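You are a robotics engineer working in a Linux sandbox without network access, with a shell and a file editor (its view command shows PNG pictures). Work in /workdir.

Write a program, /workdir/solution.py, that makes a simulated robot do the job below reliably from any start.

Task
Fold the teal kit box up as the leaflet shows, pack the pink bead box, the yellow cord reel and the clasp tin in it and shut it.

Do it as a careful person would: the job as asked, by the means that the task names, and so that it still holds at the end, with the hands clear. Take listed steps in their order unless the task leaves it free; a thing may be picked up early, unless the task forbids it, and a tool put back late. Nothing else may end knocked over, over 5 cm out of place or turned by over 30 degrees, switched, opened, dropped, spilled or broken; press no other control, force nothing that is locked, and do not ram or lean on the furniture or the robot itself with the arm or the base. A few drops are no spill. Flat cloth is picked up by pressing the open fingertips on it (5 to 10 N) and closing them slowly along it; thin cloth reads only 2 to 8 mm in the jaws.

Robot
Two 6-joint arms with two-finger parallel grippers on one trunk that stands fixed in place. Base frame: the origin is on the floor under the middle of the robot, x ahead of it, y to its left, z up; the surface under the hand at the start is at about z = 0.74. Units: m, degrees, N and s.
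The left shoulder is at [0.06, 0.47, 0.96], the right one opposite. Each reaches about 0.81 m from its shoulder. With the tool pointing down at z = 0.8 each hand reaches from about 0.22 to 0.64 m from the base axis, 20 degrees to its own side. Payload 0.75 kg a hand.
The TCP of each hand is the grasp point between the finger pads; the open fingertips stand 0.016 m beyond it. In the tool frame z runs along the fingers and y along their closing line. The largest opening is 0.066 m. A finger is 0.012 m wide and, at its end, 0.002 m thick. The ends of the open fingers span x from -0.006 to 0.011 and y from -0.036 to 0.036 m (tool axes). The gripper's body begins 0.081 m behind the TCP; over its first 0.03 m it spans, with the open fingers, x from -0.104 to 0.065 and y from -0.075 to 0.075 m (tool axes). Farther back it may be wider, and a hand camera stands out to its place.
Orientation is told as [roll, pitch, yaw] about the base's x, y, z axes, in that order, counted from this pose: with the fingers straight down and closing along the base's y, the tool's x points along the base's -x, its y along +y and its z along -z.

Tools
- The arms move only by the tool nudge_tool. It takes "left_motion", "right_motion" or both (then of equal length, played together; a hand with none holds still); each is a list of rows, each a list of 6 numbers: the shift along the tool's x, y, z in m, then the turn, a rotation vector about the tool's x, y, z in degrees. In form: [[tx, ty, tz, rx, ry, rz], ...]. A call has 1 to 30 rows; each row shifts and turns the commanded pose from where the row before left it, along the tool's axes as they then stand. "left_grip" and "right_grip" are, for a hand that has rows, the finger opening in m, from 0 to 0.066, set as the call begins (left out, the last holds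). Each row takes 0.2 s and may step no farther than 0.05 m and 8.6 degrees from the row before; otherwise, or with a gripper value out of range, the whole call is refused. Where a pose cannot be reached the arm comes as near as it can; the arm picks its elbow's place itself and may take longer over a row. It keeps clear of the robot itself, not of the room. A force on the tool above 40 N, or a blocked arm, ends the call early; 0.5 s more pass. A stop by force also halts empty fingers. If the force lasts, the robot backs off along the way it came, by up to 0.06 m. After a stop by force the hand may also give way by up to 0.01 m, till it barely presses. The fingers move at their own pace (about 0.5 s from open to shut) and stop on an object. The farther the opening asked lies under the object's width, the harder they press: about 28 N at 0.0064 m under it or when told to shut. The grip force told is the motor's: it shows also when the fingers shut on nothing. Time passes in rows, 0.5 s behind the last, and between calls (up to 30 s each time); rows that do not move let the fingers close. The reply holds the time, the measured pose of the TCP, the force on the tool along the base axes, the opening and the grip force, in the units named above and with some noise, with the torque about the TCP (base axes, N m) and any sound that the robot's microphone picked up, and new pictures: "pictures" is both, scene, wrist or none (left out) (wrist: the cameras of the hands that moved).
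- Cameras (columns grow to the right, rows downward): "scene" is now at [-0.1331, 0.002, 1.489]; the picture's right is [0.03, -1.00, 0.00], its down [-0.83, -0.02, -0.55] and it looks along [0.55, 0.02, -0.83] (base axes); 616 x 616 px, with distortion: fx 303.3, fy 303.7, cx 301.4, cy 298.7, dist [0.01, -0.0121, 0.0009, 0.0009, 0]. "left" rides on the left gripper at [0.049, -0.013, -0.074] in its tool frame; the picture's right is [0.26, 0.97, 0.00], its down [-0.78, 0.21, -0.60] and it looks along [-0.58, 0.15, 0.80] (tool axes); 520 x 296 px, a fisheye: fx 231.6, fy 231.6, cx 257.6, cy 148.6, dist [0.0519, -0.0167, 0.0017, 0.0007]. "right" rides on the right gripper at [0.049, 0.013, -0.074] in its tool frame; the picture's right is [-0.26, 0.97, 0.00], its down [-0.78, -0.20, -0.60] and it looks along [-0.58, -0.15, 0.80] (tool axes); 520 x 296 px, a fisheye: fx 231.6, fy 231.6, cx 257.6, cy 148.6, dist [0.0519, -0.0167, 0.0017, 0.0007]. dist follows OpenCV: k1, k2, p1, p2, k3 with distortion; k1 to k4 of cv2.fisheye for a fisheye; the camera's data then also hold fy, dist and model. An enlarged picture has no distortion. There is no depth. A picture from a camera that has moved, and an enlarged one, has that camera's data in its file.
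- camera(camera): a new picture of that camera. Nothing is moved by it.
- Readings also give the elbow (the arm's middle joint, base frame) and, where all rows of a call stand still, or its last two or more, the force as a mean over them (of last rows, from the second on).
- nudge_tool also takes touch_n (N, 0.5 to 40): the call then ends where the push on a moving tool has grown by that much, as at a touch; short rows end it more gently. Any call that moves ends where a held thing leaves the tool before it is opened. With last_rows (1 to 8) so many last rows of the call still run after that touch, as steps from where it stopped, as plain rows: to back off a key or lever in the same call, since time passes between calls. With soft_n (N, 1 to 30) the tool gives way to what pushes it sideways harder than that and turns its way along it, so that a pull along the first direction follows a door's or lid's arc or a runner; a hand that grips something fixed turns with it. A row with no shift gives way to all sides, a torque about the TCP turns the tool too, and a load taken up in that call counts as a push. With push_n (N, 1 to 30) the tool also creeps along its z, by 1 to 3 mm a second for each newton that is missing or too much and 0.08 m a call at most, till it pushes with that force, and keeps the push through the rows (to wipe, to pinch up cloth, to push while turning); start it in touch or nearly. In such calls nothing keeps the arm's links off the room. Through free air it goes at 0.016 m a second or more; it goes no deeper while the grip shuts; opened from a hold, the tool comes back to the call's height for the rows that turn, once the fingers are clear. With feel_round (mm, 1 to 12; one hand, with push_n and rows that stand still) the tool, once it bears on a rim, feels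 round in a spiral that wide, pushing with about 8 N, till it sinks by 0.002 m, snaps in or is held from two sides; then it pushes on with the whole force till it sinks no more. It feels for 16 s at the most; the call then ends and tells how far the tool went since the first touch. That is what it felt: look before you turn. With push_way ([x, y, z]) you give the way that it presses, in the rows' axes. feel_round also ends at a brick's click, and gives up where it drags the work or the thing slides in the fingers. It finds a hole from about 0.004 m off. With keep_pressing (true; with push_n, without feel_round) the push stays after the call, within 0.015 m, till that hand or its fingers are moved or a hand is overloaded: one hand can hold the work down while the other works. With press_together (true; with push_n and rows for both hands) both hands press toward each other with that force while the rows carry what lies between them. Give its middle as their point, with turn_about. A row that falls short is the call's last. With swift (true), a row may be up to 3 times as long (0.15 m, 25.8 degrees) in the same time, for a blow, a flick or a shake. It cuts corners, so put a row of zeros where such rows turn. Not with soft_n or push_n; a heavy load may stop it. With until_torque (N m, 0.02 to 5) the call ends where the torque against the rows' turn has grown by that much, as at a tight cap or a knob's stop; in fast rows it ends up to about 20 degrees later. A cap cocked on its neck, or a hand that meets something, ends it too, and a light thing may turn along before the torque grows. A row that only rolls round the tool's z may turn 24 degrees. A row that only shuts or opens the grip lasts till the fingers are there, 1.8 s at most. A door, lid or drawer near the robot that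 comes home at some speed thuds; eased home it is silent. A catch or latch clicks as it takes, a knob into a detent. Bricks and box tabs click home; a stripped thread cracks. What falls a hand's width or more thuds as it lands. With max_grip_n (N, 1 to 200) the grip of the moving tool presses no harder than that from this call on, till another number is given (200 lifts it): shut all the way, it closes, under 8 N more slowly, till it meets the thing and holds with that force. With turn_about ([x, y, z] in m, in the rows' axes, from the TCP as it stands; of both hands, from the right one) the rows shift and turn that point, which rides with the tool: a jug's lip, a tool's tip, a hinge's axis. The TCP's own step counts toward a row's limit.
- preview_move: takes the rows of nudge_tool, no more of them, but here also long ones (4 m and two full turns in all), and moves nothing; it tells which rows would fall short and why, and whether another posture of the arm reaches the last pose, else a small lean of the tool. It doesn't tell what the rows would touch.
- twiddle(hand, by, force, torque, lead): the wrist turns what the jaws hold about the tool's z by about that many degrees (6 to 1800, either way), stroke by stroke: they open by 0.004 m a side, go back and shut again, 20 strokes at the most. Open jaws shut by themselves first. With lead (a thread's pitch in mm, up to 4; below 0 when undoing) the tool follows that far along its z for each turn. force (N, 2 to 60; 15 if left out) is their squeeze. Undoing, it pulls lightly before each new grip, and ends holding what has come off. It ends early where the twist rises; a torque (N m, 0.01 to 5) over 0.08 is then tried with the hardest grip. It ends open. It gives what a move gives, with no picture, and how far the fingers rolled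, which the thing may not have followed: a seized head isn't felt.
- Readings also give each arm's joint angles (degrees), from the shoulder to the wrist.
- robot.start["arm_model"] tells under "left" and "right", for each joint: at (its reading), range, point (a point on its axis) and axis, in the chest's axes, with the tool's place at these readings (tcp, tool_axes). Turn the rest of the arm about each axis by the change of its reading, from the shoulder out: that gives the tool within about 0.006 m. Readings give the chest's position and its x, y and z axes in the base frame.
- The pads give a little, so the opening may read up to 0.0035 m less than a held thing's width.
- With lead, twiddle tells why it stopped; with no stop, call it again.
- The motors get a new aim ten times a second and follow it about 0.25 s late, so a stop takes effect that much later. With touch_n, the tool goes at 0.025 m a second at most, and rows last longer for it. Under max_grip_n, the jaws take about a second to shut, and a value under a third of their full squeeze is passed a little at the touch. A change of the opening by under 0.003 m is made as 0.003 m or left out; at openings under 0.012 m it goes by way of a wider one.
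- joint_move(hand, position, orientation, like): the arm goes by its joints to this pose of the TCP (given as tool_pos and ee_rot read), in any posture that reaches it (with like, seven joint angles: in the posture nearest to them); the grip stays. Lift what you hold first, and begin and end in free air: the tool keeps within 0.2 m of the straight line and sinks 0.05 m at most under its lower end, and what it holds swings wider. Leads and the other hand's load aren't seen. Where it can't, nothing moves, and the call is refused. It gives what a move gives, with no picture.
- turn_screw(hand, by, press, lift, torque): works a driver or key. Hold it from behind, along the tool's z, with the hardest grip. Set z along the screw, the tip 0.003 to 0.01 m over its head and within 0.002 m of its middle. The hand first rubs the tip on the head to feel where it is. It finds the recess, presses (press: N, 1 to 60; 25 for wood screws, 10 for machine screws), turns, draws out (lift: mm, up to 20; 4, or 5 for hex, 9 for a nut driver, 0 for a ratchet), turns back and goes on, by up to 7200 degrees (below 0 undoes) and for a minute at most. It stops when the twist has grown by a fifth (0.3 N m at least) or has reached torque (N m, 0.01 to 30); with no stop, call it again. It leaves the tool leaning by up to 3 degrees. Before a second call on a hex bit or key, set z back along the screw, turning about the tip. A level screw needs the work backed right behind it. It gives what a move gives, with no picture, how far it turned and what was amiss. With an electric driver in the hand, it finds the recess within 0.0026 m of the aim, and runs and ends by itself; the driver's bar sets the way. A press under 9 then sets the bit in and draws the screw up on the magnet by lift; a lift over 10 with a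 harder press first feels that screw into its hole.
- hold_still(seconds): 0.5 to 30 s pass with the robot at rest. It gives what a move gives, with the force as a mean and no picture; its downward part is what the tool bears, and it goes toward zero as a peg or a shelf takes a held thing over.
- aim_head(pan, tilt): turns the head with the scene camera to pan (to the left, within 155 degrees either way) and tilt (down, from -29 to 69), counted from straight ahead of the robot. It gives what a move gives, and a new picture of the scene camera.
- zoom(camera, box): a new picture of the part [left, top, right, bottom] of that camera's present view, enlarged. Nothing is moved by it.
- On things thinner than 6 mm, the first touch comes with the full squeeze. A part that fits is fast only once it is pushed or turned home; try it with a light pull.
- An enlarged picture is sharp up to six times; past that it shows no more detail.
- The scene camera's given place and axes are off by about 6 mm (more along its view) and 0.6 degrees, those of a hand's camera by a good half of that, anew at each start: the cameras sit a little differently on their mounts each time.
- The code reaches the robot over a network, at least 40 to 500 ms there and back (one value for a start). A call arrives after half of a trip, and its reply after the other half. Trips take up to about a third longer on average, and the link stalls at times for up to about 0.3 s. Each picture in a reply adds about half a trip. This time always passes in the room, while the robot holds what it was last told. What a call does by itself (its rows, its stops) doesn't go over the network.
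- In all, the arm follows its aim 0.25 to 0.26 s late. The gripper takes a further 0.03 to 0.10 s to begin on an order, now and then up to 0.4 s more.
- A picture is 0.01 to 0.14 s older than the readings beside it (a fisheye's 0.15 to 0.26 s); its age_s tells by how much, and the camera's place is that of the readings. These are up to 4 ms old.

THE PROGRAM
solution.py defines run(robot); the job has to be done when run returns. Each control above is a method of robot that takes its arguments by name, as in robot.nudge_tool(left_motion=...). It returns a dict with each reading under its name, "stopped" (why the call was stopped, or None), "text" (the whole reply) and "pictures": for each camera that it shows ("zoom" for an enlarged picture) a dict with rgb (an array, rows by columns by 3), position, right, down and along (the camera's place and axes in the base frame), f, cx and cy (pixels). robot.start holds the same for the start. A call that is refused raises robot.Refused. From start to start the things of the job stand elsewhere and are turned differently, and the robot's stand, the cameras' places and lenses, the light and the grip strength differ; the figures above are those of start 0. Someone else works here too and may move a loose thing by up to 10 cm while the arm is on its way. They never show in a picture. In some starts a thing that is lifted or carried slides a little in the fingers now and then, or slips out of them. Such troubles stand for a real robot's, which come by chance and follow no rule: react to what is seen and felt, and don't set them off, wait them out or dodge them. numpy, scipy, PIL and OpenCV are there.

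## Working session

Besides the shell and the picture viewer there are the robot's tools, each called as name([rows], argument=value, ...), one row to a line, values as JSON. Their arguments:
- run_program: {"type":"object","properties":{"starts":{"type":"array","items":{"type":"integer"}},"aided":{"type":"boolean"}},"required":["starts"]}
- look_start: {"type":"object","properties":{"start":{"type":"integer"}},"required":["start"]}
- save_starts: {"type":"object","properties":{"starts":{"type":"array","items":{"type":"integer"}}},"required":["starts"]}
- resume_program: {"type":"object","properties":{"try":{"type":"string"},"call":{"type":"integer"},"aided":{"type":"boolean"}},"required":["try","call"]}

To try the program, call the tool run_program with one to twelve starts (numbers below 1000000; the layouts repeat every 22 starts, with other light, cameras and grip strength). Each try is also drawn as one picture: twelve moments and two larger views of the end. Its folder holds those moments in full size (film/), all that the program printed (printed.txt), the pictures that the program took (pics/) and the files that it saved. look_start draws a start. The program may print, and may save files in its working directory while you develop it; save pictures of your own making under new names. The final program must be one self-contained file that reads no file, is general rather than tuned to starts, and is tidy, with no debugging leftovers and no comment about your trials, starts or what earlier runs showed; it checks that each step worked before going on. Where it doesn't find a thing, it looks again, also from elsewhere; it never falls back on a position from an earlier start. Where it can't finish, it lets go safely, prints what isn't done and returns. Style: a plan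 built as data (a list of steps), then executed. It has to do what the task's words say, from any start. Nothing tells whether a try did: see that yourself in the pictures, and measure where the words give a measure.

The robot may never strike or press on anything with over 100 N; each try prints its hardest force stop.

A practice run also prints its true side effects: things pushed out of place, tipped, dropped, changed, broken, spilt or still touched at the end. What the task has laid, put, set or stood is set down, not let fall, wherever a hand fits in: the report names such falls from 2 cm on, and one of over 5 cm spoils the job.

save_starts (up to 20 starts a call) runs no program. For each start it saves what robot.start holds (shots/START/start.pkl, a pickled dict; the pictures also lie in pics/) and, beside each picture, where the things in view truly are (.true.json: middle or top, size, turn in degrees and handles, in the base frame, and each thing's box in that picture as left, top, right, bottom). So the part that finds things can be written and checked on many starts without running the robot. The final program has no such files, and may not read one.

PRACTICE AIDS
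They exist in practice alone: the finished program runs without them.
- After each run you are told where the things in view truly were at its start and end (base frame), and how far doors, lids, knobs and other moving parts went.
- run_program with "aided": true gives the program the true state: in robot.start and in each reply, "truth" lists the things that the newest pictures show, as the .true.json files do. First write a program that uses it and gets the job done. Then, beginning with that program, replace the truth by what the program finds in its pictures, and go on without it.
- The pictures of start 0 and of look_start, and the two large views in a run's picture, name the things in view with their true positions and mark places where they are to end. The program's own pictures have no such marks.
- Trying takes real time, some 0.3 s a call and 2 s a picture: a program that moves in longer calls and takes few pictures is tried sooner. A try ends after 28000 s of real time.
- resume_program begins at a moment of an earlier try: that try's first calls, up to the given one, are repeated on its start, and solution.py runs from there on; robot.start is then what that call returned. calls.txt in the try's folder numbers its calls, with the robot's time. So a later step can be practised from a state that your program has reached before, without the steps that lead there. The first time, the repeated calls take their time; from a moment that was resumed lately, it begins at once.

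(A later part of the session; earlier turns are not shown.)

```bash
cd /workdir; cat dev3/p6_fold.py
```

```text
class Plane:
    """Poses of a hand whose fingers close across a crease.

    Each is told by the inner fingertip's place (out from the crease, up from the table),
    the hand's lean toward the box, and the opening."""

    def __init__(self, job, arm, origin, outward, leans):
        self.job, self.arm, self.origin, self.outward = job, arm, origin, outward
        self.flip = min((1, -1), key=lambda flip: strain(arm, [self.pose(0, 0, lean, 60, flip) for lean in leans]))

    def pose(self, out, up, lean, width=0.0, flip=None):
        flip = flip or self.flip
        axes = tool_axes(self.outward * sin(lean) - UP * cos(lean), -flip * self.outward)
        return tip_pose(self.origin + self.outward * out + UP * up, axes, flip * width / 2)

    def go(self, *points, **options):
        self.job.rig.move(self.arm, [self.pose(*point) for point in points], **options)

    def check(self, point, complaint):
        if self.arm.pose()[0][2] > self.pose(*point)[0][2] + 8:
            raise Trouble(complaint)


def along(*legs):
    """The end of a chain of (length, angle) legs that starts at a crease, out from it and up from the table."""
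    return np.array([0, THICK / 2]) + sum(length * np.array([cos(angle), sin(angle)]) for length, angle in legs)


def on_inner_wall(wall, top, inner, reach, off=1.5):
    return along((WALL, wall), (TOP, wall + top), (reach, wall + top + inner), (off, wall + top + inner - 90))


def on_lid(wall, lid, reach, off=1.5):
    return along((SIDE, wall), (reach, wall + lid), (off, wall + lid - 90))


def on_flap(lid, flap, reach, off):
    return along((SIDE, 90), (LID, 90 - lid), (reach, 90 - lid - flap), (off, 180 - lid - flap))


def planted_at(length, angle):
    """Where the inner fingertip stands so that the outer one just clears a panel's edge."""
    return np.clip(length * cos(angle) + 1.5 * sin(angle) + 5 - OPEN, -length, -4)


def stroke_legs(length, angle, start, lean, peak):
    """The legs of one stroke at a crease: (lean, opening) pairs, how far to squeeze past them, and how hard."""
    planted, depth = planted_at(length, angle), max(0, length * sin(angle) - 3)
    last_depth = min(depth, length + planted * sin(lean) - 2.5)

    def width(now):
        sunk = depth + (last_depth - depth) * now / lean
        rise = -planted * sin(now) + 1.5 * cos(now) + sunk
        return np.sqrt(max(length**2 - rise**2, 0)) - planted * cos(now) - 1.5 * sin(now) - 0.12 * sunk

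    if angle < 31:
        leans = np.linspace(start, lean, int((lean - start) / (3.5 if angle < 18 else 4.7)) + 1)[1:]
        closing = [(start, opening) for opening in np.linspace(OPEN, width(0) - 2, 4)]
        return [(closing + [(now, width(now) - 2) for now in leans], 5 if angle < 18 else 7, 7)]
    legs = [([(now, width(now)) for now in lean * np.linspace(first, last, 5)[1:]], 2, 10)
            for first, last in ((0, 0.4), (0.4, 0.75), (0.75, 1))]
    left = 180 - (peak if angle > 58 else 90 + lean)
    final = (1.5 - 1.5 * cos(left) - planted * sin(left)) / sin(lean + left)
    openings = np.linspace(width(lean), final, int(max(width(lean) - final, 0) / 11) + 2)
    return legs + [([(lean, (wide + narrow) / 2), (lean, narrow)], 1, 30 if angle > 58 else 12)
                   for wide, narrow in zip(openings, openings[1:])]


def stroke(job, plane, length, angle, start, lean, peak, homing):
    """One fingertip holds the card down while the other levers the panel over; the panel springs part way back."""
    arm, planted, push = plane.arm, planted_at(length, angle), 19 if angle < 31 else 17
    job.rig.settle(arm, plane.pose(planted, 10, start, OPEN), grip=OPEN)
    plane.go((planted, THICK, start, OPEN), step=3, rest=0)
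    plane.go((planted, THICK, start, OPEN), force=-push * UP, rest=0)
    if np.linalg.norm(homing) > 6:
        homing = homing * min(1, 20 / np.linalg.norm(homing))
        plane.origin = plane.origin + np.r_[homing, 0]
        job.box = job.box.placed(*(job.box.middle[:2] + homing), job.box.turn)
        plane.go((planted, THICK, start, OPEN), force=-push * UP, step=6, rest=0)
    for points, squeeze, hardest in stroke_legs(length, angle, start, lean, peak):
        down = -UP @ plane.pose(0, 0, points[len(points) // 2][0])[1]
        plane.go(*[(planted, THICK, *point) for point in points], force=-push * UP, rest=0, push_n=push,
                 push_way=down.tolist(), grip=points[-1][1] - squeeze, max_grip_n=hardest)
        if arm.opening > points[-1][1] + 6:
            break
    light, first = push + 13 - max(13, arm.force[2]), min(OPEN, arm.opening + 4)
    for opening in np.linspace(first, OPEN, int((73 - first) / 9) + 1):
        plane.go((planted, THICK, lean, opening), force=-light * UP, grip=opening, rest=0)
        light -= 0.6 * np.clip(arm.force[2] - 11, -3, 8)
    clear = max(25, length * sin(min(90, angle + 30)) + 15)
    plane.go((planted, 12, lean, OPEN), (planted, clear, lean, OPEN), grip=OPEN, rest=0)


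def crease(job, panel, role, place, length, enough, peak=160, first_lean=23):
    """Bends a panel, stroke by stroke, till it rests at `enough` degrees or more."""
    arm, outward = getattr(job, role), PANELS[panel][2]
    tilts = itertools.cycle((-3, -4.2, -2, -5))
    job.park(*(other for other in job.arms if other is not arm))
    job.look({panel: (0, 100)})

    def plane():
        return Plane(job, arm, job.box.at(*place, 0), job.box.way(*outward), (0, 20, 45))

    def look_from_above(highest):
        job.rig.travel(arm, plane().pose(planted_at(length, job.box[panel]), 75, 0, OPEN))
        job.look({panel: (0, min(highest, 100))}, arm)

    for count in range(9):
        if job.box[panel] >= enough:
            return
        if job.lay(outward[0], 2.5 if count else 1) or not count:
            job.hover(arm, plane().pose(planted_at(length, job.box[panel]), 75, 0, OPEN))
            look_from_above(job.box[panel] + 10)
        angle = max(job.box[panel], 0)
        lean = first_lean if angle < 3 else 42 if angle <= 58 else 38
        homing = (job.home(outward[0]) - job.box.state[:3])[:2] * (angle >= 4.5)
        stroke(job, plane(), length, angle, next(tilts) if angle < 4.5 else 0, lean, peak, homing)
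        look_from_above(angle + 55)
    raise Trouble(f"the {panel} springs back to {job.box[panel]:.0f} degrees")


def press_side(job, arm, peak):
    """Pushes the far side over with a closed finger, well toward the floor, and lets it come back."""
    box = job.box
    axes = min((tool_axes(-UP, box.way(flip, 0)) for flip in (1, -1)), key=lambda axes: axes[:, 0] @ box.way(0, 1))

    def pose(angle, off=2.0):
        out, up = along((44, angle), (off, angle - 90))
        return tip_pose(box.at(HALF + out, 55, up), axes)

    onward = box.way(-sin(peak), 0, cos(peak))
    job.approach(arm, pose(box["far side"], 18), 0)
    job.rig.move(arm, [pose(angle) for angle in np.linspace(box["far side"], peak, 7)], step=8, rest=0)
    for push in range(3, 28, 3):
        job.rig.move(arm, [pose(peak)], force=push * onward)
        if (pose(peak)[0] - arm.pose()[0]) @ onward < 0.7:
            break
    job.rig.move(arm, [pose(angle, off) for angle, off in ((145, 2), (130, 4), (110, 8), (90, 14), (85, 20))], step=10)
    job.rise(arm)


def set_far_side(job):
    """Over-bends the far side till it stands upright by itself, so that its ear will lie low under the wall's top."""
    job.look({"far side": (30, 100)})
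    job.lay(1, 1.5)
    job.park(job.front_arm)
    job.hold(job.back_arm, -110, 25)
    job.look()
    for peak in (152.5, 155, 158):
        if job.box["far side"] < 87:
            press_side(job, job.front_arm, peak)
            job.box = job.box.folded({"far front ear": -18, "far back ear": -18})
            job.look({"far side": (60, 100)}, job.front_arm)
    job.park(*job.arms)
    job.look({"far back ear": (-45, 0)})
    if job.box["far side"] < 82:
        raise Trouble("the far side does not stay up")


def fold_ear(job, arm, ear):
    """Sweeps an ear round, low down, then squeezes it flat against its side so that it stays in."""
    box, (side, _, (_, end), _) = job.box, PANELS[ear]
    way, slope = PANELS[side][2][0], box[side]
    high = 51 * sin(slope) - 12.5
    root, inset = HALF + (high - 1.5) * cos(slope) / sin(slope), (high - 14) * cos(slope) / sin(slope)

    def flipped(flip, inward, outward, up, width, yaw=0):
        frame = box.axes @ rz(-way * end * yaw)
        axes = tool_axes(frame @ [0, -end * sin(30), -cos(30)], frame @ [-way * flip, 0, 0])
        return tip_pose(box.at(way * (root - inward), end * (83.2 + outward), up), axes, flip * width / 2)

    best = min((1, -1), key=lambda flip: strain(arm, [flipped(flip, 0, 38, high, 66), flipped(flip, 38, -38, high, 66)]))
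    pose = functools.partial(flipped, best)

    def low(angle, behind=0):
        behind += np.interp(angle, [0, 50, 90], [1, 6, 7])
        reach, yaw = np.interp(angle, [0, 90], [47, 38]), np.interp(angle, [30, 90], [0, 20])
        return pose(reach * sin(angle) - behind * cos(angle) + 30 * cos(yaw) + inset,
                    reach * cos(angle) + behind * sin(angle) + 30 * sin(yaw), 14, 30, yaw)

    def upper(angle, behind):
        return pose(38 * sin(angle) - behind * cos(angle), 38 * cos(angle) + behind * sin(angle), high, 54)

    first = min(box[ear], 80)
    job.approach(arm, low(first, 15 + inset), 30)
    job.rig.move(arm, [low(angle) for angle in np.linspace(first, 100, 6)], step=9, rest=0)
    job.rig.move(arm, [pose(50, 11, high - 12, 30, 14), pose(40, 8, high, 30)], step=9, rest=0)
    job.rig.move(arm, [upper(90, 7), upper(90, 7), upper(105, 6), upper(120, 5)], step=8, grip=54, rest=0)
    for width, outward in ((40, -20), (26, -30), (15, -36)):
        job.rig.move(arm, [pose(width - 1.5, outward, high, width)], grip=width, step=6)
    for width, outward in ((28, -27), (41, -14), (54, 4)):
        job.rig.move(arm, [pose(width - 1.5, outward, high, width)], grip=width, step=8, rest=0)
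    job.rig.move(arm, [pose(46, 8, high, 54), pose(46, 8, 100, 54)])


def fold_ears(job, end, role, holder, y, lean):
    arm, ears = getattr(job, role), [f"{side} {end} ear" for side in ENDS.values()]
    for ear in ears:
        job.look({ear: (-45, 100)})
    job.lay(1, 1.5)
    job.park(arm)
    job.hold(getattr(job, holder), y, lean)
    job.look()
    for ear in ears * 2:
        if job.box[ear] < 78:
            fold_ear(job, arm, ear)
            job.look({ear: (-24, 100), PANELS[ear][0]: (75, 90)}, arm)
    job.park(arm, getattr(job, holder))
    if min(job.box[ear] for ear in ears) < 78:
        raise Trouble(f"a {end} ear does not stay in")


def brace(job, arm):
    """Grips the near side and holds it upright, as a stop for the front wall."""
    box = job.box
    axes = max((tool_axes(box.way(0, sin(25), -cos(25)), box.way(way, 0)) for way in (1, -1)),
               key=lambda axes: axes[:, 0] @ box.way(0, 1))
    slope = box["near side"]
    leaning, upright = (tip_pose(box.at(-x, -42, 36), axes) for x in (HALF + 36 * cos(slope) / sin(slope), HALF - 3))
    job.approach(arm, leaning, 30)
    job.rig.move(arm, [leaning] * 3, grip=0)
    job.rig.move(arm, [leaning], force=-14 * UP, rest=0)
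    job.rig.move(arm, [upright], step=4, force=-14 * UP)
    job.look({"near side": (84, 96)})


def front_plane(job):
    return Plane(job, job.front_arm, job.box.at(0, HALF, 0), job.box.way(0, 1), (0, -20, -38))


def lift_front(job):
    """Swings the front wall up from under the inner wall's edge, and lets it spring back half way."""
    plane = front_plane(job)
    up = (12, 8, 14), (22, 13, 24), (36, 16, 28), (50, 19, 31), (64, 21, 33), (77, 23, 35), (89, 25, 37)
    back = (76, 20, 32), (62, 15, 25), (48, 10, 18), (36, 4, 10)
    job.approach(plane.arm, plane.pose(122, 14, -38), 0)
    plane.go((120, 4, -38), step=4)
    plane.go((107, 5, -38), *[(*on_inner_wall(*angles, 43), -38) for angles in up], step=9)
    plane.go(*[(*on_inner_wall(*angles, 43), -38) for angles in back], step=12)
    job.box = job.box.folded({"wall top": 8})
    job.look({"front wall": (0, 60), "inner wall": (9, 24)}, plane.arm)
    if job.box["front wall"] < 30:
        raise Trouble("the front wall did not come up")


def lock_front(job):
    """Stands the front wall up, rolls the inner wall over the ears and pushes its tabs home; tells whether they clicked."""
    plane, now = front_plane(job), [job.box[name] for name in ("front wall", "wall top", "inner wall")]
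    ready = plane.pose(*on_inner_wall(*now, 11, 22), -38, 30)
    if np.linalg.norm(plane.arm.pose()[0] - ready[0]) > 80:
        job.hover(plane.arm, ready)
    job.rig.settle(plane.arm, ready, grip=30)
    standing = [np.maximum(now, angles) for angles in (now, (60, 13, 18), (75, 15, 19), (91, 22, 24))]
    plane.go(*[(*on_inner_wall(*angles, 11), -38, 30) for angles in standing], step=7)
    for top, inner, reach in ((45, 28, 11), (70, 30, 12), (88, 34, 14)):
        angles = np.maximum(now, (91, top, inner))
        push = 8 * (UP * cos(angles.sum()) - plane.outward * sin(angles.sum()))
        plane.go((*on_inner_wall(*angles, reach), -38, 30), step=3, force=push)
    for top, inner, reach, lean, outer in ((80, 48, 24, -22, 8), (84, 52, 34, -6, 4), (88, 54, 42, 10, 5)):
        out, up = on_inner_wall(90, top, inner, reach)
        width = (outer - out) / cos(lean)
        plane.go((out, up, lean, width), grip=width, step=4, turn=4)
    for width in (30, 23, 17, 11):
        plane.go((4 - width * cos(10), 18 - width * sin(10), 10, width), grip=width, step=3)
    clicks = job.rig.clicks
    plane.go(*[(-7, 16, 10, 11)] * 3, grip=0)
    plane.go(*[(-9, 16, -3, 11)] * 3, grip=0, turn=3)
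    plane.go(*[(-9, 12, -3, 11)] * 3, force=-20 * UP, grip=0, max_grip_n=10)
    plane.go(*[(-14, 16, 0, 21)] * 2, grip=21)
    plane.go((-36, 14, 0, OPEN), (-36, 100, 0, OPEN), grip=OPEN)
    return job.rig.clicks > clicks


def roll_front(job):
    if job.box["inner wall"] < 80:
        job.lay(0, 1.5)
        job.park(job.front_arm)
        brace(job, job.back_arm)
        if job.box["front wall"] < 30:
            lift_front(job)
        lock_front(job)
        job.rig.move(job.back_arm, [job.back_arm.pose(job.back_arm.goal)] * 3, grip=25, force=-8 * UP)
        job.park(*job.arms)
    upright = {f"{end} {part}": 90 for end in ENDS.values() for part in ("side", "front ear")}
    job.box = job.box.folded({**upright, "wall top": 83, "inner wall": 96})
    job.look({"front wall": (39, 93)})
    if job.box["front wall"] < 82:
        job.box = job.box.folded({"wall top": 52, "inner wall": 40})
        job.look({"far side": (75, 90), "near side": (75, 90)})
        job.look({"front wall": (30, 75), "inner wall": (9, 70)})
        raise Trouble("the inner wall's tabs did not take")


def lid_plane(job):
    return Plane(job, job.back_arm, job.box.at(0, -HALF, 0), job.box.way(0, -1), (0, -20, -48))


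def lift_by_wing(job):
    """Lifts the lid by its near wing till the back wall's crease leaves room for a finger under it."""
    arm, box = job.back_arm, job.box
    origin, outward = box.at(-82 - 26 * cos(box["near wing"]), -HALF, 0), box.way(0, -1)

    def flipped(flip, angle, up=0):
        out, high = on_lid(0.9 * angle, 0.1 * angle, 64, -26)
        lean = 0.4 * angle - 10
        axes = tool_axes(outward * sin(lean) - UP * cos(lean), box.way(flip, 0))
        return tip_pose(origin + outward * out + UP * (high + up), axes)

    pose = functools.partial(flipped, min((1, -1), key=lambda flip: strain(arm, [flipped(flip, 0), flipped(flip, 50)])))
    job.approach(arm, pose(0), 26)
    job.rig.move(arm, [pose(0)] * 4, grip=0, max_grip_n=10)
    job.rig.move(arm, [pose(angle) for angle in (5, 10, 25, 30, 47, 52)], step=8)
    job.rig.move(arm, [pose(angle) for angle in (40, 30, 22)], step=10)
    job.rig.move(arm, [pose(22)] * 3, grip=26)
    job.rig.move(arm, [pose(22, 50)])
    job.look({"back wall": (0, 24)}, arm)


def sweep_reach(angle):
    return np.interp(angle, [20, 70, 102], [151, 146, 122])


def stand_lid_up(job, plane, width):
    """Goes under the lid with a finger and swings it up till the back wall stands."""
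    wall, lid = job.box["back wall"], job.box["lid"]
    job.approach(plane.arm, plane.pose(*on_lid(wall, lid, 188, 22), -48, width), width)
    plane.go((*on_lid(wall, lid, 152, 22), -48, width))
    bent = max(lid, 0) + 8
    plane.go(*[(*on_lid(angle, bent, sweep_reach(angle + bent)), -48, width) for angle in np.linspace(wall - 3, 92, 9)],
             step=15)


def raise_back(job):
    job.look({"back wall": (0, 45)})
    if job.box["back wall"] > 22:
        return
    job.lay(0, 2)
    job.park(job.back_arm)
    job.hold(job.front_arm, 10, 25)
    job.look()
    if job.box["back wall"] < 8:
        lift_by_wing(job)
    if job.box["back wall"] < 8:
        raise Trouble("the lid does not stay off the table")
    plane = lid_plane(job)
    stand_lid_up(job, plane, 0)
    plane.go(*[(*on_lid(angle, 0, sweep_reach(angle)), -48) for angle in (85, 75, 65, 55, 45, 35, 22)])
    plane.go((*on_lid(22, 0, 190), -48))
    job.box = job.box.folded({"back wall": 33})
    job.park(*job.arms)
    job.look({"back wall": (0, 45)})
    if job.box["back wall"] <= 22:
        raise Trouble("the back wall did not come up")


def is_shut(job):
    job.look({"back wall": (15, 93), "lid": (-3, 96)})
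    level = job.box["back wall"] > 82 and job.box["back wall"] + job.box["lid"] > 176
    return level and misfit(job.box, job.eyes.table()) < 0.02


def fork(angle):
    """One fingertip on the lid and the other behind the back wall."""
    out, up = on_lid(90, angle, 50)
    return out, up, -np.degrees(np.arccos((1 - out) / 62)), 62


def shut(job):
    """One hand brings the lid over and backs its hinge; the other tucks the flap in and presses the lid home."""
    job.park(*job.arms)
    if is_shut(job):
        return
    job.press(job.front_arm, front_plane(job).pose(-2, 56, -30), 14, 0)
    job.look()
    back, front = lid_plane(job), Plane(job, job.front_arm, job.box.at(0, -HALF, 0), job.box.way(0, 1), (0, -20, -45))
    stand_lid_up(job, back, 62)
    back.go(*[(*on_lid(90, angle, 36 / sin(angle)), -48, 62) for angle in (20, 26, 34, 46)], step=8)
    front.go((2 * HALF + 48, 66, -30), rest=0)
    back.go(fork(54), fork(60), step=6, force=-3 * UP)
    back.check(fork(60), "the lid does not come over")
    front.go((*on_flap(62, job.box["flap"], 32, 20), -45))
    front.go(*[(*on_flap(62, angle, 32, 3), -45) for angle in np.linspace(job.box["flap"], 100, 3)], step=5)
    for angle, reach in ((60, 35), (63, 35), (66, 35), (69, 34), (71, 33), (73, 32), (75, 30), (77, 26), (79, 22)):
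        back.go(fork(angle), force=-4 * UP - 3 * back.outward)
        front.go((*on_flap(angle, 107, reach, 3), -45), step=5, force=-3 * front.outward)
    front.go((186, 72, -45), (188, 114, -45), (148, 114, -45), (148, 92, -45), step=12)
    for height in (80, 68, 58):
        front.go((148, height, -45), step=4, force=-2 * UP)
        front.check((148, height, -45), "the lid catches on a wall")
    front.go((148, 90, -45), step=8)
    out, up, lean, width = fork(79)
    back.go((out + 25, up + 22, lean, width), step=8)
    job.park(*job.arms)
    job.rig.take(job.rig.robot.hold_still(seconds=3))
    job.box = job.box.folded({"back wall": 88, "lid": 92})
    if not is_shut(job):
        raise Trouble("the lid does not stay shut")
```

```bash
cd /workdir; cat dev3/p7_pack.py; cat dev/l; cut -c1-220 runs/072_start0/log.txt | head -60
```

```text
# Places on the box's floor (ahead, to the left) and the fingers' closing direction there; the first takes the bead box.
SPOTS = [((-27, 27), 45), ((36, -22), 45), ((-28, -45), -31)]
# Rectangles about the box at home that the card and the hands sweep: its offset, half width, back and front.
WORK_AREAS = [(ASIDE[0], 160, -370, 220), (ASIDE[1], 160, -370, 220), (ASIDE[1], 55, -465, 345)]
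RING = np.array([[cos(angle), sin(angle), 0] for angle in range(0, 360, 20)])
LIFTS = np.arange(14.0, 200, 8)


def obstacles(job, name):
    """Points on the box's raised edges and round the tops of the other things to pack."""
    points = [np.linspace(a, b, 12) for outline in job.box.outlines() for a, b in zip(outline, np.roll(outline, 1, 0))]
    for other, (place, turn) in job.items.items():
        if other != name:
            length, width, height = ITEMS[other]
            rim = np.clip(RING * (1.3 if length > width else 1), -1, 1) * [length / 2, width / 2, 0]
            points.append(place + height * UP + rim @ rz(turn).T)
    points = np.vstack(points)
    return points[points[:, 2] > TABLE + 6]


def clearance(points, pose, opening=OPEN):
    """How far the nearest of these points lies outside the hand."""
    x, y, z = np.moveaxis((points - pose[0]) @ pose[1], -1, 0)
    back, beside = TIP_Z - z, abs(y) - opening / 2
    fingers = np.max([abs(x - TIP_X) - 5 - back / 3, -beside, beside - 2 - back / 3, -back], 0)
    body = np.max([x - 65, -105 - x, abs(y) - 78, 88 - back], 0)
    return np.minimum(fingers, body).min(-1, initial=99)


def grasp_pose(place, closing, lean, back=0):
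    """The tool's pose that holds a thing standing at `place`, leaning about its closing direction."""
    axes = rz(closing - 90) @ ry(lean) @ DOWN_POSE
    return tip_pose(place + 11 * UP + (7 - back) * axes[:, 2], axes)


def route(name, points, corners, closing, lean, goal_closing):
    """The tool's poses that carry a thing along these corners, nowhere higher than the points demand."""
    length, width, _ = ITEMS[name]
    twist = (goal_closing - closing + 180) % 360 - 180
    spots = [spot for a, b in zip(corners, corners[1:])
             for spot in np.linspace(a, b, int(np.linalg.norm(b - a) / 25 + 2))[:-1]] + corners[-1:]
    poses, lifts = [], []
    for spot, part in zip(spots, np.linspace(0, 1, len(spots))):
        poses.append(grasp_pose(spot, closing + part * twist, lean))
        under = points[np.linalg.norm((points - spot)[:, :2], axis=1) < 0.6 * length + 14, 2].max(initial=0)
        free = (clearance(points - LIFTS[:, None, None] * UP, poses[-1], width) > 10) & (spot[2] + LIFTS > under + 14)
        lifts.append(LIFTS[~free].max(initial=6) + 8)
    way = [(spot + lift * UP, axes) for (spot, axes), lift in zip(poses, ndimage.maximum_filter1d(lifts, 3))]
    return poses[:1] + way + poses[-1:]


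def carrying(job, name, arm, closing, lean, goal, goal_closing):
    """The cost and the poses of the best way to the goal: straight, round the leaflet, or round the raised lid."""
    place, points, best = job.items[name][0], obstacles(job, name), (np.inf, None)
    detours = [[], [np.array([goal[0], place[1], TABLE])]]
    if job.box["back wall"] > 15 and job.box.local(place)[1] < -150:
        detours.append([job.box.at(130, y, 0) for y in (-335, -110) if y > job.box.local(place)[1]])
    for detour in detours:
        poses = route(name, points, [place, *detour, goal], closing, lean, goal_closing)
        cost = max(0, strain(arm, poses) - 100) + sum(1 + (pose[0][2] - poses[0][0][2]) ** 2 / 1200 for pose in poses)
        if cost < best[0] and min(job.room(pose) for pose in poses) > 12:
            best = cost, poses
    return best


def best_way(job, name, goals):
    """The arm, closing direction, lean and goal that suit best. A goal is (place, closing directions or None, cost)."""
    (place, turn), points, (length, width, _) = job.items[name], obstacles(job, name), ITEMS[name]
    closings = np.arange(0, 360, 20) if length == width else turn + np.array([90, 270])
    options = []
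    for arm, closing, lean in itertools.product(job.arms, closings, (0, 10, -10, 20, -20, 28, -28, 36, -36)):
        poses = [grasp_pose(place, closing, lean, back) for back in (0, 35, 70)]
        effort = strain(arm, poses) + 6 * abs(lean) + 4 * max(0, 45 - job.room(poses[0]))
        if effort == np.inf or job.room(poses[0]) < 12:
            continue
        effort += 40 * max(0, 12 - min(clearance(points, pose) for pose in poses))
        for goal, goal_closings, cost in goals:
            for goal_closing in goal_closings or [closing]:
                finish = grasp_pose(goal, goal_closing, lean)
                cost_there = max(0, strain(arm, [finish]) - 100) + 40 * max(0, 5 - clearance(points, finish, width + 8))
                options.append((effort + cost + cost_there, (arm, closing, lean, goal, goal_closing)))
    feasible = []
    for cost, way in sorted((option for option in options if option[0] < np.inf), key=lambda option: option[0])[:80]:
        total = cost + carrying(job, name, *way)[0]
        feasible += [(total, way)] * int(total < np.inf)
        if len(feasible) == 12:
            break
    if not feasible:
        raise Trouble(f"no arm can take the {name} where it has to go")
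    return min(feasible, key=lambda option: option[0])[1]


def move_item(job, name, goals):
    """Looks at a thing from close by till it is sure of its place, then carries it to the best of the goals."""
    length, width, _ = ITEMS[name]
    for _ in range(4):
        arm, closing, lean, goal, goal_closing = best_way(job, name, goals)
        place, turn = job.items[name]
        job.park(*(other for other in job.arms if other is not arm))
        job.approach(arm, grasp_pose(place, closing, lean, 65), OPEN)
        if job.notice(job.eyes.wrist(arm), name):
            job.find_items(name)
            continue
        twist = (job.items[name][1] - turn + 90) % 180 - 90 if length > width else 0
        if np.linalg.norm(job.items[name][0] - place) < 15 and abs(twist) < 15:
            break
    else:
        raise Trouble(f"the {name} does not stay where it is seen")
    _, poses = carrying(job, name, arm, closing + twist, lean, goal, goal_closing)
    if not poses:
        raise Trouble(f"the {name} lies just out of reach")
    start, *way, finish = poses
    job.rig.settle(arm, grasp_pose(job.items[name][0], closing + twist, lean, 28))
    job.rig.move(arm, [start], step=6)
    if arm.pose()[0][2] > start[0][2] + 6:
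        raise Trouble(f"a finger landed on the {name}")
    job.rig.move(arm, [start], rest=5, grip=0, max_grip_n=16)
    job.laden = arm
    for poses, step in ((way, 15), ([(finish[0] + 12 * UP, finish[1])], 12), ([finish], 4)):
        if not width - 9 < arm.opening < width + 9:
            raise Trouble(f"the {name} is not in the fingers")
        job.rig.move(arm, poses, step=step, turn=5, laden=True)
    job.laden = None
    job.rig.move(arm, [finish], rest=3, grip=arm.opening + 10)
    job.rig.move(arm, way[-1:], step=10, rest=0)
    job.find_items(name)


def in_the_way(job, places, radius):
    """At which places a thing of this radius would meet the blank on its way home, or the hands at work there."""
    rims = (places[:, None] + radius * RING).reshape(-1, 3)
    met = np.zeros(len(rims), bool)
    for place in np.linspace(job.box.state[:3], job.home(1), 6)[1:]:
        met |= Box.blank.panel_at(job.box.placed(*place).local(rims)) >= 0
    for end, (aside, half, back, front) in itertools.product(ENDS, WORK_AREAS):
        x, y, _ = job.box.placed(*job.home(end, aside)).local(rims).T
        met |= (abs(x) < half) & (y > back) & (y < front)
    return met.reshape(len(places), -1).any(1)


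def free_places(job, name):
    """Clear places on the table, out of the way and within easy reach, nearest to the thing first."""
    job.park(*job.arms)
    ground = job.eyes.table().from_above(0)
    free = cv2.morphologyEx(np.uint8(ground["table"]), cv2.MORPH_CLOSE, np.ones((5, 5)))
    room = CELL * ndimage.distance_transform_edt(free | ground["teal"])[::8, ::8]
    places = GROUND[::8, ::8][room > 54] + TABLE * UP
    reach = np.min([np.linalg.norm((places - arm.shoulder)[:, :2], axis=1) for arm in job.arms], 0)
    places = places[~in_the_way(job, places, 0.6 * ITEMS[name][0] + 14) & (reach > 280) & (reach < 570) & (places[:, 0] > 290)]
    return sorted(places, key=lambda place: np.linalg.norm(place - job.items[name][0]))


def clear(job):
    """Sets the things to pack aside where they lie in the way of the folding."""
    job.find_items(*ITEMS)
    for name in ITEMS:
        radius = 0.6 * ITEMS[name][0]
        if in_the_way(job, job.items[name][0][None], radius)[0]:
            move_item(job, name, [(place, None, 5 * rank) for rank, place in enumerate(free_places(job, name)[:40:4])])
            if in_the_way(job, job.items[name][0][None], radius)[0]:
                raise Trouble(f"the {name} still lies in the way")


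def is_packed(job, name):
    return (abs(job.box.local(job.items[name][0])[:2]) < 72).all()


def pack(job, name):
    job.find_items(name)
    if is_packed(job, name):
        return
    job.look()
    goals, square = [], (job.box.turn + 90) % 180 - 90
    for index, (offset, closing) in enumerate(SPOTS[:1] if name == "pink bead box" else SPOTS):
        place = job.box.at(0, -2, THICK) + rz(square) @ [*offset, 0]
        gap = min(np.linalg.norm(place - job.items[other][0]) for other in ITEMS if other != name)
        goals.append((place, [square + closing, square + closing + 180],
                      30 * max(0, 55 - gap) + 100 * (index != list(ITEMS).index(name))))
    move_item(job, name, goals)
    if not is_packed(job, name):
        raise Trouble(f"the {name} is not in the box")
#!/bin/bash
cat $(ls -d /workdir/runs/${1}* | tail -1)/log.txt
=== 0 find and measure the blank #3 t=2 real=2
   find #8 [427.5  60.7 330.3] err [ 5.5 -9.3  0.1]
   find #70 [427.6  60.6 330.3] err [ 5.5 -9.3  0.1]
   cal #70 [424.3  69.7 330.1] err [ 2.3 -0.2 -0.1]
   fits [41.9 54.7 59.8 85.1] bounds 258.0 616.0 [-296.  134.]
## done: find and measure the blank
=== 1 clear the work area #72 t=84 real=61
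   items #73 box [326. 324.] err [3. 2.] z10 3deg reel [532. 312.] err [1. 1.] z10 tin [ 508. -428.] err [2. 3.] z9
   way left [154.   0.] [340. 456.] 154
   items #77 box [326. 324.] err [3. 2.] z10 -1deg
   items #88 box [340. 454.] err [3. 1.] z10 -1deg
   way left [80  0] [500. 376.] 80
   items #92 reel [534. 312.] err [3. 1.] z10
   items #103 reel [498. 378.] err [1. 0.] z10
## done: clear the work area
=== 2 loosen the inner wall #104 t=136 real=93
   look 78 #105 [424.4  69.8 330. ] err [ 2.3 -0.1 -0.1] iw=1(-0)
   track failed [0.]
## trouble (loosen the inner wall): the box is not where it was
   find #118 [396.6  85.5 336.5] err [ 2.4 -0.2 -0. ]
   look 77 #119 [396.6  85.5 336.5] err [ 2.3 -0.2 -0. ] iw=4(-0)
   track failed [0.]
## trouble (loosen the inner wall): the box is not where it was
   find #132 [392.   88.2 337.3] err [2.2 0.  0.1] iw=4(-0)
   look 76 #133 [392.2  88.2 337.3] err [2.4 0.  0.1] iw=6(-0)
   track failed [0.]
## trouble (loosen the inner wall): the box is not where it was
   find #146 [391.1  89.2 338.1] err [ 2.1 -0.3 -0. ] iw=6(-0)
   look 77 #147 [391.   89.2 338.1] err [ 2.  -0.2 -0. ] iw=9(-0)
   track failed [0.1]
## trouble (loosen the inner wall): the box is not where it was
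GAVE UP
```

```bash
cd /workdir; cut -c1-200 runs/072_start1/log.txt
```

```text
=== 0 find and measure the blank #3 t=2 real=1
   find #8 [363.1 -31.7 167.6] err [12.1 -3.7 -1.1]
   find #70 [362.8 -31.7 167.5] err [11.9 -3.6 -1.1]
   cal #70 [352.  -30.4 168. ] err [ 1.1 -2.4 -0.7]
   fits [10.  38.9 44.7 92. ] bounds 236.0 596.0 [-266.  168.]
## done: find and measure the blank
=== 1 clear the work area #72 t=76 real=57
   items #73 box [338. 404.] err [ 5. -1.] z10 0deg reel [634. 264.] err [ 2. -5.] z10 tin [ 388. -368.] err [-1.  0.] z9
   way left [106.   0.] [340. 504.] 106
   items #78 box [338. 404.] err [ 5. -1.] z10 0deg
   items #89 box [340. 504.] err [ 7. -1.] z10 0deg
   way right [100   0] [ 340. -440.] 100
   items #94 tin [ 388. -368.] err [-1.  0.] z9
   items #105 tin [ 340. -438.] err [-1.  1.] z9
## done: clear the work area
=== 2 loosen the inner wall #106 t=124 real=87
   look 81 #107 [352.  -30.4 167.9] err [ 1.  -2.3 -0.8] iw=1(-0)
   look 89 #117 [385.2 -85.2 175.5] err [ 0.2 -2.9  0.1]
   look 90 #127 [387.4 -92.8 176.5] err [ 0.4 -3.  -0.2]
   look 89/43 #131 [387.2 -92.8 176.5] err [ 0.2 -3.  -0.2] iw=2(0)
   look 89/49 #143 [388.5 -91.3 176.7] err [ 0.1 -2.9 -0.4] iw=6(3)
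   look 88/49 #153 [389.  -91.2 176.6] err [ 0.4 -2.8 -0.4] iw=16(13)
## done: loosen the inner wall
=== 3 fold the far side up #154 t=192 real=127
   look 88 #155 [388.9 -91.3 176.6] err [ 0.3 -2.9 -0.4] fs=0(0)
   look 89 #164 [389.2 -91.9 176.6] err [ 0.2 -3.1 -0.1]
   look 88/72 #168 [389.2 -91.8 176.6] err [ 0.6 -2.8 -0.6] fs=0(0)
   look 90/70 #178 [386.1 -93.2 175.6] err [ 0.3 -3.  -0.5] fs=8(8)
   look 91/67 #188 [382.4 -94.6 174.4] err [ 0.4 -2.6 -0.2] fs=26(24)
   look 88/61 #202 [384.  -93.7 174.3] err [ 0.4 -2.7 -0.6] fs=38(37)
   look 93/64 #224 [384.6 -91.4 174.3] err [ 0.6 -2.4 -0.3] fs=68(68)
## done: fold the far side up
=== 4 fold the near side up #225 t=286 real=180
   look 93 #226 [384.5 -91.6 174.4] err [ 0.5 -2.6 -0.3] ns=1(0)
   look 94 #237 [390.  -92.1 175.6] err [-0.  -2.8 -0.4]
   look 77/81 #241 [390.7 -91.8 175.5] err [ 0.9 -2.6 -0.5] ns=-0(0)
   look 77/79 #252 [392.4 -90.6 175.1] err [ 1.  -2.6 -0.4] ns=8(8)
   look 74/76 #264 [392.7 -91.2 175.4] err [ 1.3 -2.4 -0.5] ns=24(24)
   look 80/77 #276 [394.2 -90.9 175.2] err [ 1.  -2.5 -0.5] ns=36(35)
   look 77/78 #298 [400.6 -89.4 175.1] err [ 1.  -2.4 -0.7] ns=65(65)
   look 79/80 #317 [400.9 -88.8 175.4] err [ 1.1 -2.6 -0.6] ns=75(75)
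   look 81/80 #338 [397.8 -91.  175.3] err [ 0.8 -2.6 -0.6] ns=82(82)
## done: fold the near side up
=== 5 set the far side upright #339 t=427 real=251
   look 83 #340 [397.6 -91.2 175.3] err [ 0.6 -2.8 -0.5] fs=68(66)
   look 98 #351 [386.  -92.8 176.1] err [ 1.  -3.  -0.6]
   look 87 #358 [387.1 -94.5 175.9] err [ 0.7 -2.9 -0.5]
   look 83/49 #372 [383.8 -94.8 174.7] err [ 1.  -2.8 -0.5] fs=86(85) ffe=-18(-9) fbe=-18(-9)
   look 85/51 #387 [380.2 -95.4 173.5] err [ 1.  -2.6 -0.2] fs=89(88) ffe=-18(-13) fbe=-18(-13)
   look 95 #391 [379.3 -93.4 173.5] err [ 1.3 -2.5 -0.6] ffe=-18(-13) fbe=-14
## done: set the far side upright
=== 6 fold the front ears in #392 t=492 real=286
   look 99 #393 [379.4 -93.4 173.5] err [ 1.4 -2.4 -0.5] ffe=-13(-13)
   look 99 #394 [379.5 -93.4 173.5] err [ 1.5 -2.5 -0.5] nfe=-3(-3)
   look 99 #403 [386.9 -92.6 175.6] err [ 0.8 -2.8 -0.4]
   look 88 #410 [386.7 -92.4 175.6] err [ 0.9 -2.6 -0.4]
   look 87/75 #425 [385.7 -91.5 175.2] err [ 1.1 -2.9 -0.5] fs=88(87) ffe=84(84)
   look 78/48 #441 [385.5 -91.3 175.2] err [ 0.9 -2.7 -0.5] ns=82(82) nfe=85(84)
## done: fold the front ears in
=== 7 fold the back ears in #446 t=564 real=324
   look 99 #447 [385.1 -88.9 175.2] err [ 1.1 -3.1 -0.1] fbe=-14
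   look 99 #448 [385.  -88.9 175.2] err [ 1.  -3.1 -0.1] nbe=-3
   look 99 #458 [387.7 -54.1 176.3] err [ 0.7 -2.9 -0.4]
   look 88 #465 [388.  -53.8 176.3] err [ 1.2 -3.  -0.4]
   look 88/67 #481 [387.3 -53.6 176.5] err [ 1.1 -3.  -0.5] fs=88(87) fbe=85(85)
   look 79/64 #498 [387.3 -53.6 176.5] err [ 0.9 -3.  -0.5] ns=83(82) nbe=87(86)
## done: fold the back ears in
=== 8 check that the work area is clear #503 t=640 real=366
   items #504 box [340. 504.] err [ 7. -1.] z10 0deg reel [634. 264.] err [ 2. -5.] z10 tin [ 340. -440.] err [-1. -1.] z9
## done: check that the work area is clear
=== 9 fold the front wall up and lock the inner wall #505 t=642 real=368
   look 78 #513 [382.4 -53.2 176.5] err [ 1.  -2.8 -0.5] ns=91(91)
   look 71/49 #521 [386.2 -51.  177.7] err [ 0.8 -3.  -0.5] fw=45(45) iw=13(15) nfe=83(88)
    > #530 stopped in row 4 (right hand): the held thing left the tool; the commanded pose is now the measured one
    > #537 heard: click, click
   look 93 #545 [386.2 -53.6 176. ] err [ 1.2 -2.8 -0.7] fw=92(90)
## done: fold the front wall up and lock the inner wall
=== 10 fold the far wing up #546 t=707 real=410
   look 93 #547 [386.3 -53.5 175.9] err [ 1.3 -2.8 -0.7] fw=2(0)
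   look 93 #555 [393.1 -51.6 176.7] err [ 1.1 -2.9 -0.6]
   look 92/48 #559 [392.8 -51.3 176.6] err [ 0.6 -2.7 -0.6] fw=3(0)
   look 93/49 #569 [392.  -51.9 177.1] err [ 0.2 -3.  -0.9] fw=14(10)
   look 91/42 #581 [390.7 -50.7 177.8] err [ 0.4 -3.1 -0.5] fw=31(33)
   look 93/48 #601 [388.3 -49.7 178.6] err [ 0.6 -3.1 -0.5] fw=66(67)
   look 92/50 #623 [382.8 -47.9 179.3] err [ 0.4 -3.  -0.6] fw=86(86)
## done: fold the far wing up
=== 11 fold the near wing up #624 t=808 real=465
   look 92 #625 [382.9 -47.8 179.2] err [ 0.4 -2.9 -0.7] nw=-1(1)
   look 77/66 #630 [382.7 -48.  179.3] err [ 0.2 -3.1 -0.6] nw=0(1)
   look 78/64 #643 [385.5 -49.6 179.5] err [ 0.2 -3.4 -0.6] nw=0(0)
   look 79/66 #654 [395.7 -53.2 178.5] err [ 0.3 -3.6 -0.5] nw=0(0)
   look 76/66 #665 [395.5 -52.8 178.4] err [ 0.2 -3.4 -0.6] nw=0(0)
   look 80/66 #678 [404.3 -55.2 177.7] err [ 0.3 -3.3 -0.3] nw=-0(0)
   look 79/65 #689 [407.7 -58.1 178.1] err [ 0.4 -3.2 -0.7] nw=11(11)
   look 78/63 #701 [396.7 -52.6 178.9] err [ 0.9 -3.7 -0.4] nw=31(31)
   look 73/63 #715 [393.8 -51.9 179.1] err [ 1.1 -3.3 -0.6] nw=56(56)
   look 75/59 #734 [398.3 -54.  179.2] err [ 0.9 -3.3 -0.4] nw=71(72)
   look 72/64 #755 [402.1 -55.4 178.3] err [ 1.4 -3.5 -0.3] nw=82(82)
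## trouble (fold the near wing up): the near wing springs back to 82 degrees
   find #761 [402.1 -55.4 178.3] err [ 1.1 -3.1 -0.3]
   look 94 #762 [402.2 -55.  178.3] err [ 1.2 -2.8 -0.4] nw=82(82)
   look 92 #772 [388.2 -47.4 178.4] err [ 1.2 -2.7 -0.3]
   look 72/61 #776 [388.3 -47.5 178.3] err [ 1.5 -2.8 -0.5] nw=82(82)
   look 71/52 #798 [399.4 -52.2 178. ] err [ 1.2 -3.1 -0.7] nw=88(88)
## done: fold the near wing up
=== 12 fold the flap up #799 t=1024 real=577
   look 71 #800 [399.6 -52.3 177.9] err [ 1.4 -3.1 -0.8] flap=2(1)
   look 91 #811 [387.  -48.  178.3] err [ 2.  -2.8 -1.1]
   look 90/61 #815 [387.2 -47.6 178.3] err [ 1.9 -2.5 -0.4] flap=2(1)
   look 91/60 #825 [388.9 -50.  178.2] err [ 1.6 -2.9 -0.5] flap=11(10)
   look 90/52 #838 [389.5 -51.7 178.1] err [ 1.8 -2.8 -0.6] flap=30(30)
   look 89/50 #852 [391.3 -55.2 178.2] err [ 2.  -2.3 -0.6] flap=55(53)
   look 87/52 #871 [393.6 -61.5 178.1] err [ 1.9 -3.3 -0.6] flap=70(70)
## done: fold the flap up
=== 13 fold the back wall up #872 t=1119 real=627
   look 87 #873 [393.5 -61.5 178.2] err [ 1.8 -3.3 -0.4] bw=-0(-0)
   look 80 #882 [393.4 -61.5 178.2] err [ 1.6 -2.7 -0.4]
   look 66/47 #892 [393.1 -62.5 178.3] err [ 1.9 -3.3 -0.3] bw=8(9)
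   look 87 #904 [390.7 -65.2 178.3] err [ 1.7 -3.5 -0.3] bw=29
## done: fold the back wall up
=== 14 pack the pink bead box #905 t=1173 real=657
   items #906 box [340. 504.] err [ 7. -1.] z10 0deg
   look 87 #907 [390.7 -65.2 178.4] err [ 1.7 -3.5 -0.3]
   way left [106.   0.] [364.5 -35.4] 43
   items #911 box [338. 506.] err [5. 1.] z10 0deg
   items #925 box [368. -34.] err [ 6. -2.] z13 -1deg
## done: pack the pink bead box
=== 15 pack the yellow cord reel #926 t=1214 real=676
   items #927 reel [634. 266.] err [ 2. -3.] z10
   look 84 #928 [390.7 -65.1 178.4] err [ 1.7 -3.4 -0.3]
   way left [ 40 -28] [426.1 -86.1] 43
   items #933 reel [634. 268.] err [ 2. -1.] z10
   items #945 reel [430. -90.] err [ 6. -3.] z13
## done: pack the yellow cord reel
=== 16 pack the clasp tin #946 t=1252 real=696
   items #947 tin [ 340. -438.] err [-1.  1.] z9
   look 84 #948 [390.8 -65.2 178.4] err [ 1.8 -3.5 -0.3]
   way right [100  10] [ 361.6 -107.4] 147
   items #952 tin [ 340. -440.] err [-1. -1.] z9
   items #964 tin [ 366. -104.] err [ 5. -1.] z12
## done: pack the clasp tin
=== 17 shut the lid #965 t=1285 real=713
   look 83 #966 [391.  -65.3 178.4] err [ 2.  -3.6 -0.3] bw=29 lid=1(-1)
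   look 82 #973 [391.1 -65.3 178.4] err [ 2.3 -3.5 -0.3]
   look 50 #1013 [391.4 -76.2 177.6] err [ 1.4 -5.  -0.4] bw=49 lid=42
## trouble (shut the lid): the lid does not stay shut
   find #1017 [391.5 -76.2 177.7] err [ 1.5 -5.  -0.4]
   look 51 #1018 [391.3 -76.1 177.7] err [ 1.3 -4.9 -0.4] bw=49 lid=42
   look 44 #1025 [391.3 -76.1 177.6] err [ 1.3 -4.9 -0.4]
   look 36 #1065 [395.1 -75.3 177.7] err [ 2.5 35.4 -0.6] bw=30 lid=76
## trouble (shut the lid): the lid does not stay shut
   find #1069 [ 393.1 -124.9  177.7] err [  0.4 -14.3  -0.6]
   look 43 #1070 [ 392.9 -115.   177.7] err [ 0.2 -4.4 -0.6] bw=54 lid=34
   look 38 #1078 [ 392.5 -115.4  177.8] err [-0.1 -4.8 -0.6] bw=54(49)
## trouble (shut the lid): the lid does not come over
   find #1102 [ 486.  -460.   185.8] err [  90.6 -317.4    8.1] bw=54(50) lid=33(41) flap=70(59)
   track failed [0.]
## trouble (shut the lid): the box is not where it was
GAVE UP
```

```bash
cd /workdir; cut -c1-200 runs/072_start4/log.txt | head -40; cut -c1-200 runs/072_start19/log.txt | head -30; cat dev/m.py; cat solution.py
```

```text
=== 0 find and measure the blank #3 t=2 real=1
   find #8 [434.3  84.5 336.8] err [ 5.5 -8.2  0.1]
   find #70 [434.2  84.5 336.8] err [ 5.5 -8.2  0.1]
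   cal #70 [428.8  95.8 337.2] err [-0.   3.1  0.5]
   fits [39.8 52.4 61.3 81. ] bounds 258.0 624.0 [-154.  272.]
## done: find and measure the blank
=== 1 clear the work area #72 t=82 real=59
   items #73 box [538. 356.] err [-1.  5.] z10 -2deg reel [400. 456.] err [-5.  3.] z10 tin [ 468. -350.] err [5. 6.] z9
   way right [100   0] [ 468. -440.] 100
   items #77 tin [ 468. -350.] err [5. 6.] z9
   items #89 tin [ 466. -440.] err [5. 5.] z9
## done: clear the work area
=== 2 loosen the inner wall #90 t=109 real=77
   look 84 #91 [428.8  95.7 337.1] err [0.  3.  0.4] iw=3(-0)
   track failed [0.]
## trouble (loosen the inner wall): the box is not where it was
   find #105 [400.4  95.9 341.4] err [0.1 2.8 0.8]
   look 83 #106 [400.4  95.9 341.4] err [0.2 2.8 0.8] iw=6(-0)
   look 83 #115 [391.   91.2 343.2] err [0.2 2.4 0.8] iw=6(-0)
   look 80 #125 [379.5  92.6 344.4] err [0.5 2.7 0.6] iw=6(-0)
   look 84 #135 [390.5  88.2 345.3] err [-0.1  2.4  0.6] iw=6(0)
   look 84 #145 [389.6  89.9 345.6] err [-0.1  2.6  0.6] iw=5(0)
   look 84 #154 [393.3  89.6 345.8] err [-0.2  2.5  0.6] iw=5(0)
## trouble (loosen the inner wall): the box does not slide into place
   find #158 [393.3  89.4 345.7] err [-0.2  2.4  0.6] iw=5(0)
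   look 86 #159 [393.4  89.5 345.7] err [-0.1  2.5  0.6] iw=7(0)
   look 85 #168 [387.8  91.9 346.3] err [-0.   2.8  0.7] iw=7(0)
   look 85 #177 [390.3  89.3 346.6] err [-0.5  2.2  0.3] iw=7(0)
   look 85 #187 [390.5  89.2 346.6] err [-0.5  2.2  0.6] iw=7(0)
   look 85 #197 [389.5  91.  347. ] err [-0.5  2.4  0.6] iw=7(0)
   look 85 #207 [389.2  91.  347.1] err [0.  2.5 0.9] iw=7(-0)
## trouble (loosen the inner wall): the box does not slide into place
   find #211 [389.2  90.9 347.1] err [0.  2.4 0.9] iw=7(-0)
   look 86 #212 [389.2  90.9 347.1] err [0.1 2.5 0.9] iw=9(-0)
   look 86 #221 [388.   91.9 347.4] err [-0.2  2.6  0.5] iw=9(-0)
   look 86 #229 [390.2  89.8 347.4] err [-0.5  2.4  0.4] iw=9(-0)
   look 87 #239 [390.4  90.1 347.6] err [-0.4  2.3  0.4] iw=9(-0)
   look 87 #248 [388.9  90.9 347.7] err [-0.3  2.5  0.9] iw=9(-0)
   look 87 #256 [390.   90.  347.8] err [-0.2  2.6  0.9] iw=9(-0)
## trouble (loosen the inner wall): the box does not slide into place
=== 0 find and measure the blank #3 t=2 real=1
   find #8 [303.2  24.2 328. ] err [-12.8  -2.8  -0.7]
   find #70 [303.2  24.2 328. ] err [-12.8  -2.8  -0.7]
   cal #70 [318.8  26.9 328.8] err [ 2.8 -0.1  0.1]
   fits [31.4 47.6 52.6 82.5] bounds 212.0 516.0 [-306.  120.]
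## done: find and measure the blank
=== 1 clear the work area #72 t=75 real=57
   items #73 box [494. 340.] err [1. 1.] z10 -1deg reel [544. 192.] err [0. 2.] z10 tin [ 372. -342.] err [6. 3.] z9
   way left [110.   0.] [500. 440.] 110
   items #77 box [494. 342.] err [1. 3.] z10 -1deg
   items #88 box [500. 440.] err [0. 1.] z10 -1deg
   way left [160  10] [596. 280.] 160
   items #92 reel [546. 192.] err [2. 2.] z10
   items #103 reel [598. 280.] err [0. 3.] z10
   way right [120   0] [ 420. -456.] 120
   items #107 tin [ 374. -344.] err [8. 1.] z9
   items #118 tin [ 418. -454.] err [6. 3.] z9
## done: clear the work area
=== 2 loosen the inner wall #119 t=148 real=101
   look 52 #120 [318.7  26.7 328.8] err [ 2.7 -0.3  0.1] iw=3(-0)
   track failed [0.1]
## trouble (loosen the inner wall): the box is not where it was
   find #132 [369.7  72.3 336.7] err [2.7 0.4 0.6]
   look 70 #133 [369.9  72.3 336.7] err [2.9 0.4 0.6] iw=5(0)
   track failed [0.1]
## trouble (loosen the inner wall): the box is not where it was
   find #145 [372.1  81.5 338.4] err [2.9 0.1 0.5] iw=5(0)
   look 73 #146 [372.3  81.5 338.3] err [3.1 0.1 0.5] iw=6(0)
   track failed [0.1]
## trouble (loosen the inner wall): the box is not where it was
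#!/usr/bin/env python3
# montage of the newest run: m.py [pattern] [cols] [scale] [first] [count]
import sys,glob,cv2,numpy as np,os
d=os.environ.get('RUN') or sorted(glob.glob('/workdir/runs/*'))[-1]
if not os.path.isdir(d): d=glob.glob('/workdir/runs/%s*'%d)[0]
pat=sys.argv[1] if len(sys.argv)>1 else 'zoom'
cols=int(sys.argv[2]) if len(sys.argv)>2 else 3
sc=float(sys.argv[3]) if len(sys.argv)>3 else 0.7
f=sorted(sum([glob.glob(d+'/pics/*%s*.png'%p) for p in pat.split(',')],[]))
if len(sys.argv)>4: f=f[int(sys.argv[4]):]
if len(sys.argv)>5: f=f[:int(sys.argv[5])]
ims=[]
for p in f:
    im=cv2.imread(p); im=cv2.resize(im,None,fx=sc,fy=sc,interpolation=cv2.INTER_AREA); cv2.putText(im,os.path.basename(p)[:-4],(4,16),0,.5,(0,255,255),1); ims.append(im)
H=max(i.shape[0] for i in ims);W=max(i.shape[1] for i in ims)
ims=[np.pad(i,((0,H-i.shape[0]),(0,W-i.shape[1]),(0,0))) for i in ims]
while len(ims)%cols: ims.append(ims[0]*0)
cv2.imwrite('/workdir/tmp/a.png',np.vstack([np.hstack(ims[i:i+cols]) for i in range(0,len(ims),cols)])); print(d,len(f))
import sys; sys.path.insert(0,'/workdir/dev3')
import dbg
def run(robot):
    dbg.main(robot)
```

```bash
cd /workdir; ls runs/072_start1 | head -20; ls runs/072_start1/film; sed -n '960,1016p' runs/072_start1/calls.txt | cut -c1-150
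```

```text
calls.txt
film
film.png
job_0003.pkl
job_0072.pkl
job_0106.pkl
job_0154.pkl
job_0225.pkl
job_0339.pkl
job_0392.pkl
job_0446.pkl
job_0503.pkl
job_0505.pkl
job_0546.pkl
job_0624.pkl
job_0799.pkl
job_0872.pkl
job_0905.pkl
job_0926.pkl
job_0946.pkl
00_0s.png
01_43s.png
02_91s.png
03_142s.png
04_234s.png
05_373s.png
06_511s.png
07_667s.png
08_825s.png
09_1015s.png
10_1258s.png
11_1492s.png
960 1279.0 s nudge_tool
961 1280.6 s nudge_tool
962 1282.4 s joint_move
963 1282.5 s zoom
964 1284.8 s hold_still
965 1284.8 s zoom
966 1288.7 s joint_move
967 1290.8 s nudge_tool
968 1291.8 s nudge_tool
969 1292.8 s nudge_tool
970 1293.9 s nudge_tool
971 1294.9 s nudge_tool
972 1294.9 s zoom
973 1296.8 s joint_move
974 1299.0 s nudge_tool
975 1300.0 s nudge_tool
976 1301.3 s nudge_tool
977 1305.9 s nudge_tool
978 1309.2 s nudge_tool
979 1310.5 s nudge_tool
980 1311.8 s nudge_tool
981 1313.4 s nudge_tool
982 1315.8 s nudge_tool
983 1316.7 s nudge_tool
984 1317.7 s nudge_tool
985 1318.6 s nudge_tool
986 1319.8 s nudge_tool
987 1320.7 s nudge_tool
988 1321.9 s nudge_tool
989 1322.8 s nudge_tool
990 1324.0 s nudge_tool
991 1325.0 s nudge_tool
992 1325.9 s nudge_tool
993 1326.9 s nudge_tool
994 1327.8 s nudge_tool
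995 1328.8 s nudge_tool
996 1329.7 s nudge_tool
997 1330.7 s nudge_tool
998 1331.7 s nudge_tool
999 1332.6 s nudge_tool
1000 1333.6 s nudge_tool
1001 1336.9 s nudge_tool
1002 1338.5 s nudge_tool
1003 1340.1 s nudge_tool
1004 1341.4 s nudge_tool
1005 1343.2 s nudge_tool
1006 1344.9 s nudge_tool
1007 1346.7 s nudge_tool
1008 1348.3 s joint_move
1009 1349.9 s nudge_tool
1010 1351.7 s joint_move
1011 1355.2 s hold_still
1012 1355.3 s zoom
1013 1358.7 s nudge_tool
1014 1360.2 s nudge_tool
1015 1360.3 s zoom
1016 1360.7 s zoom
```

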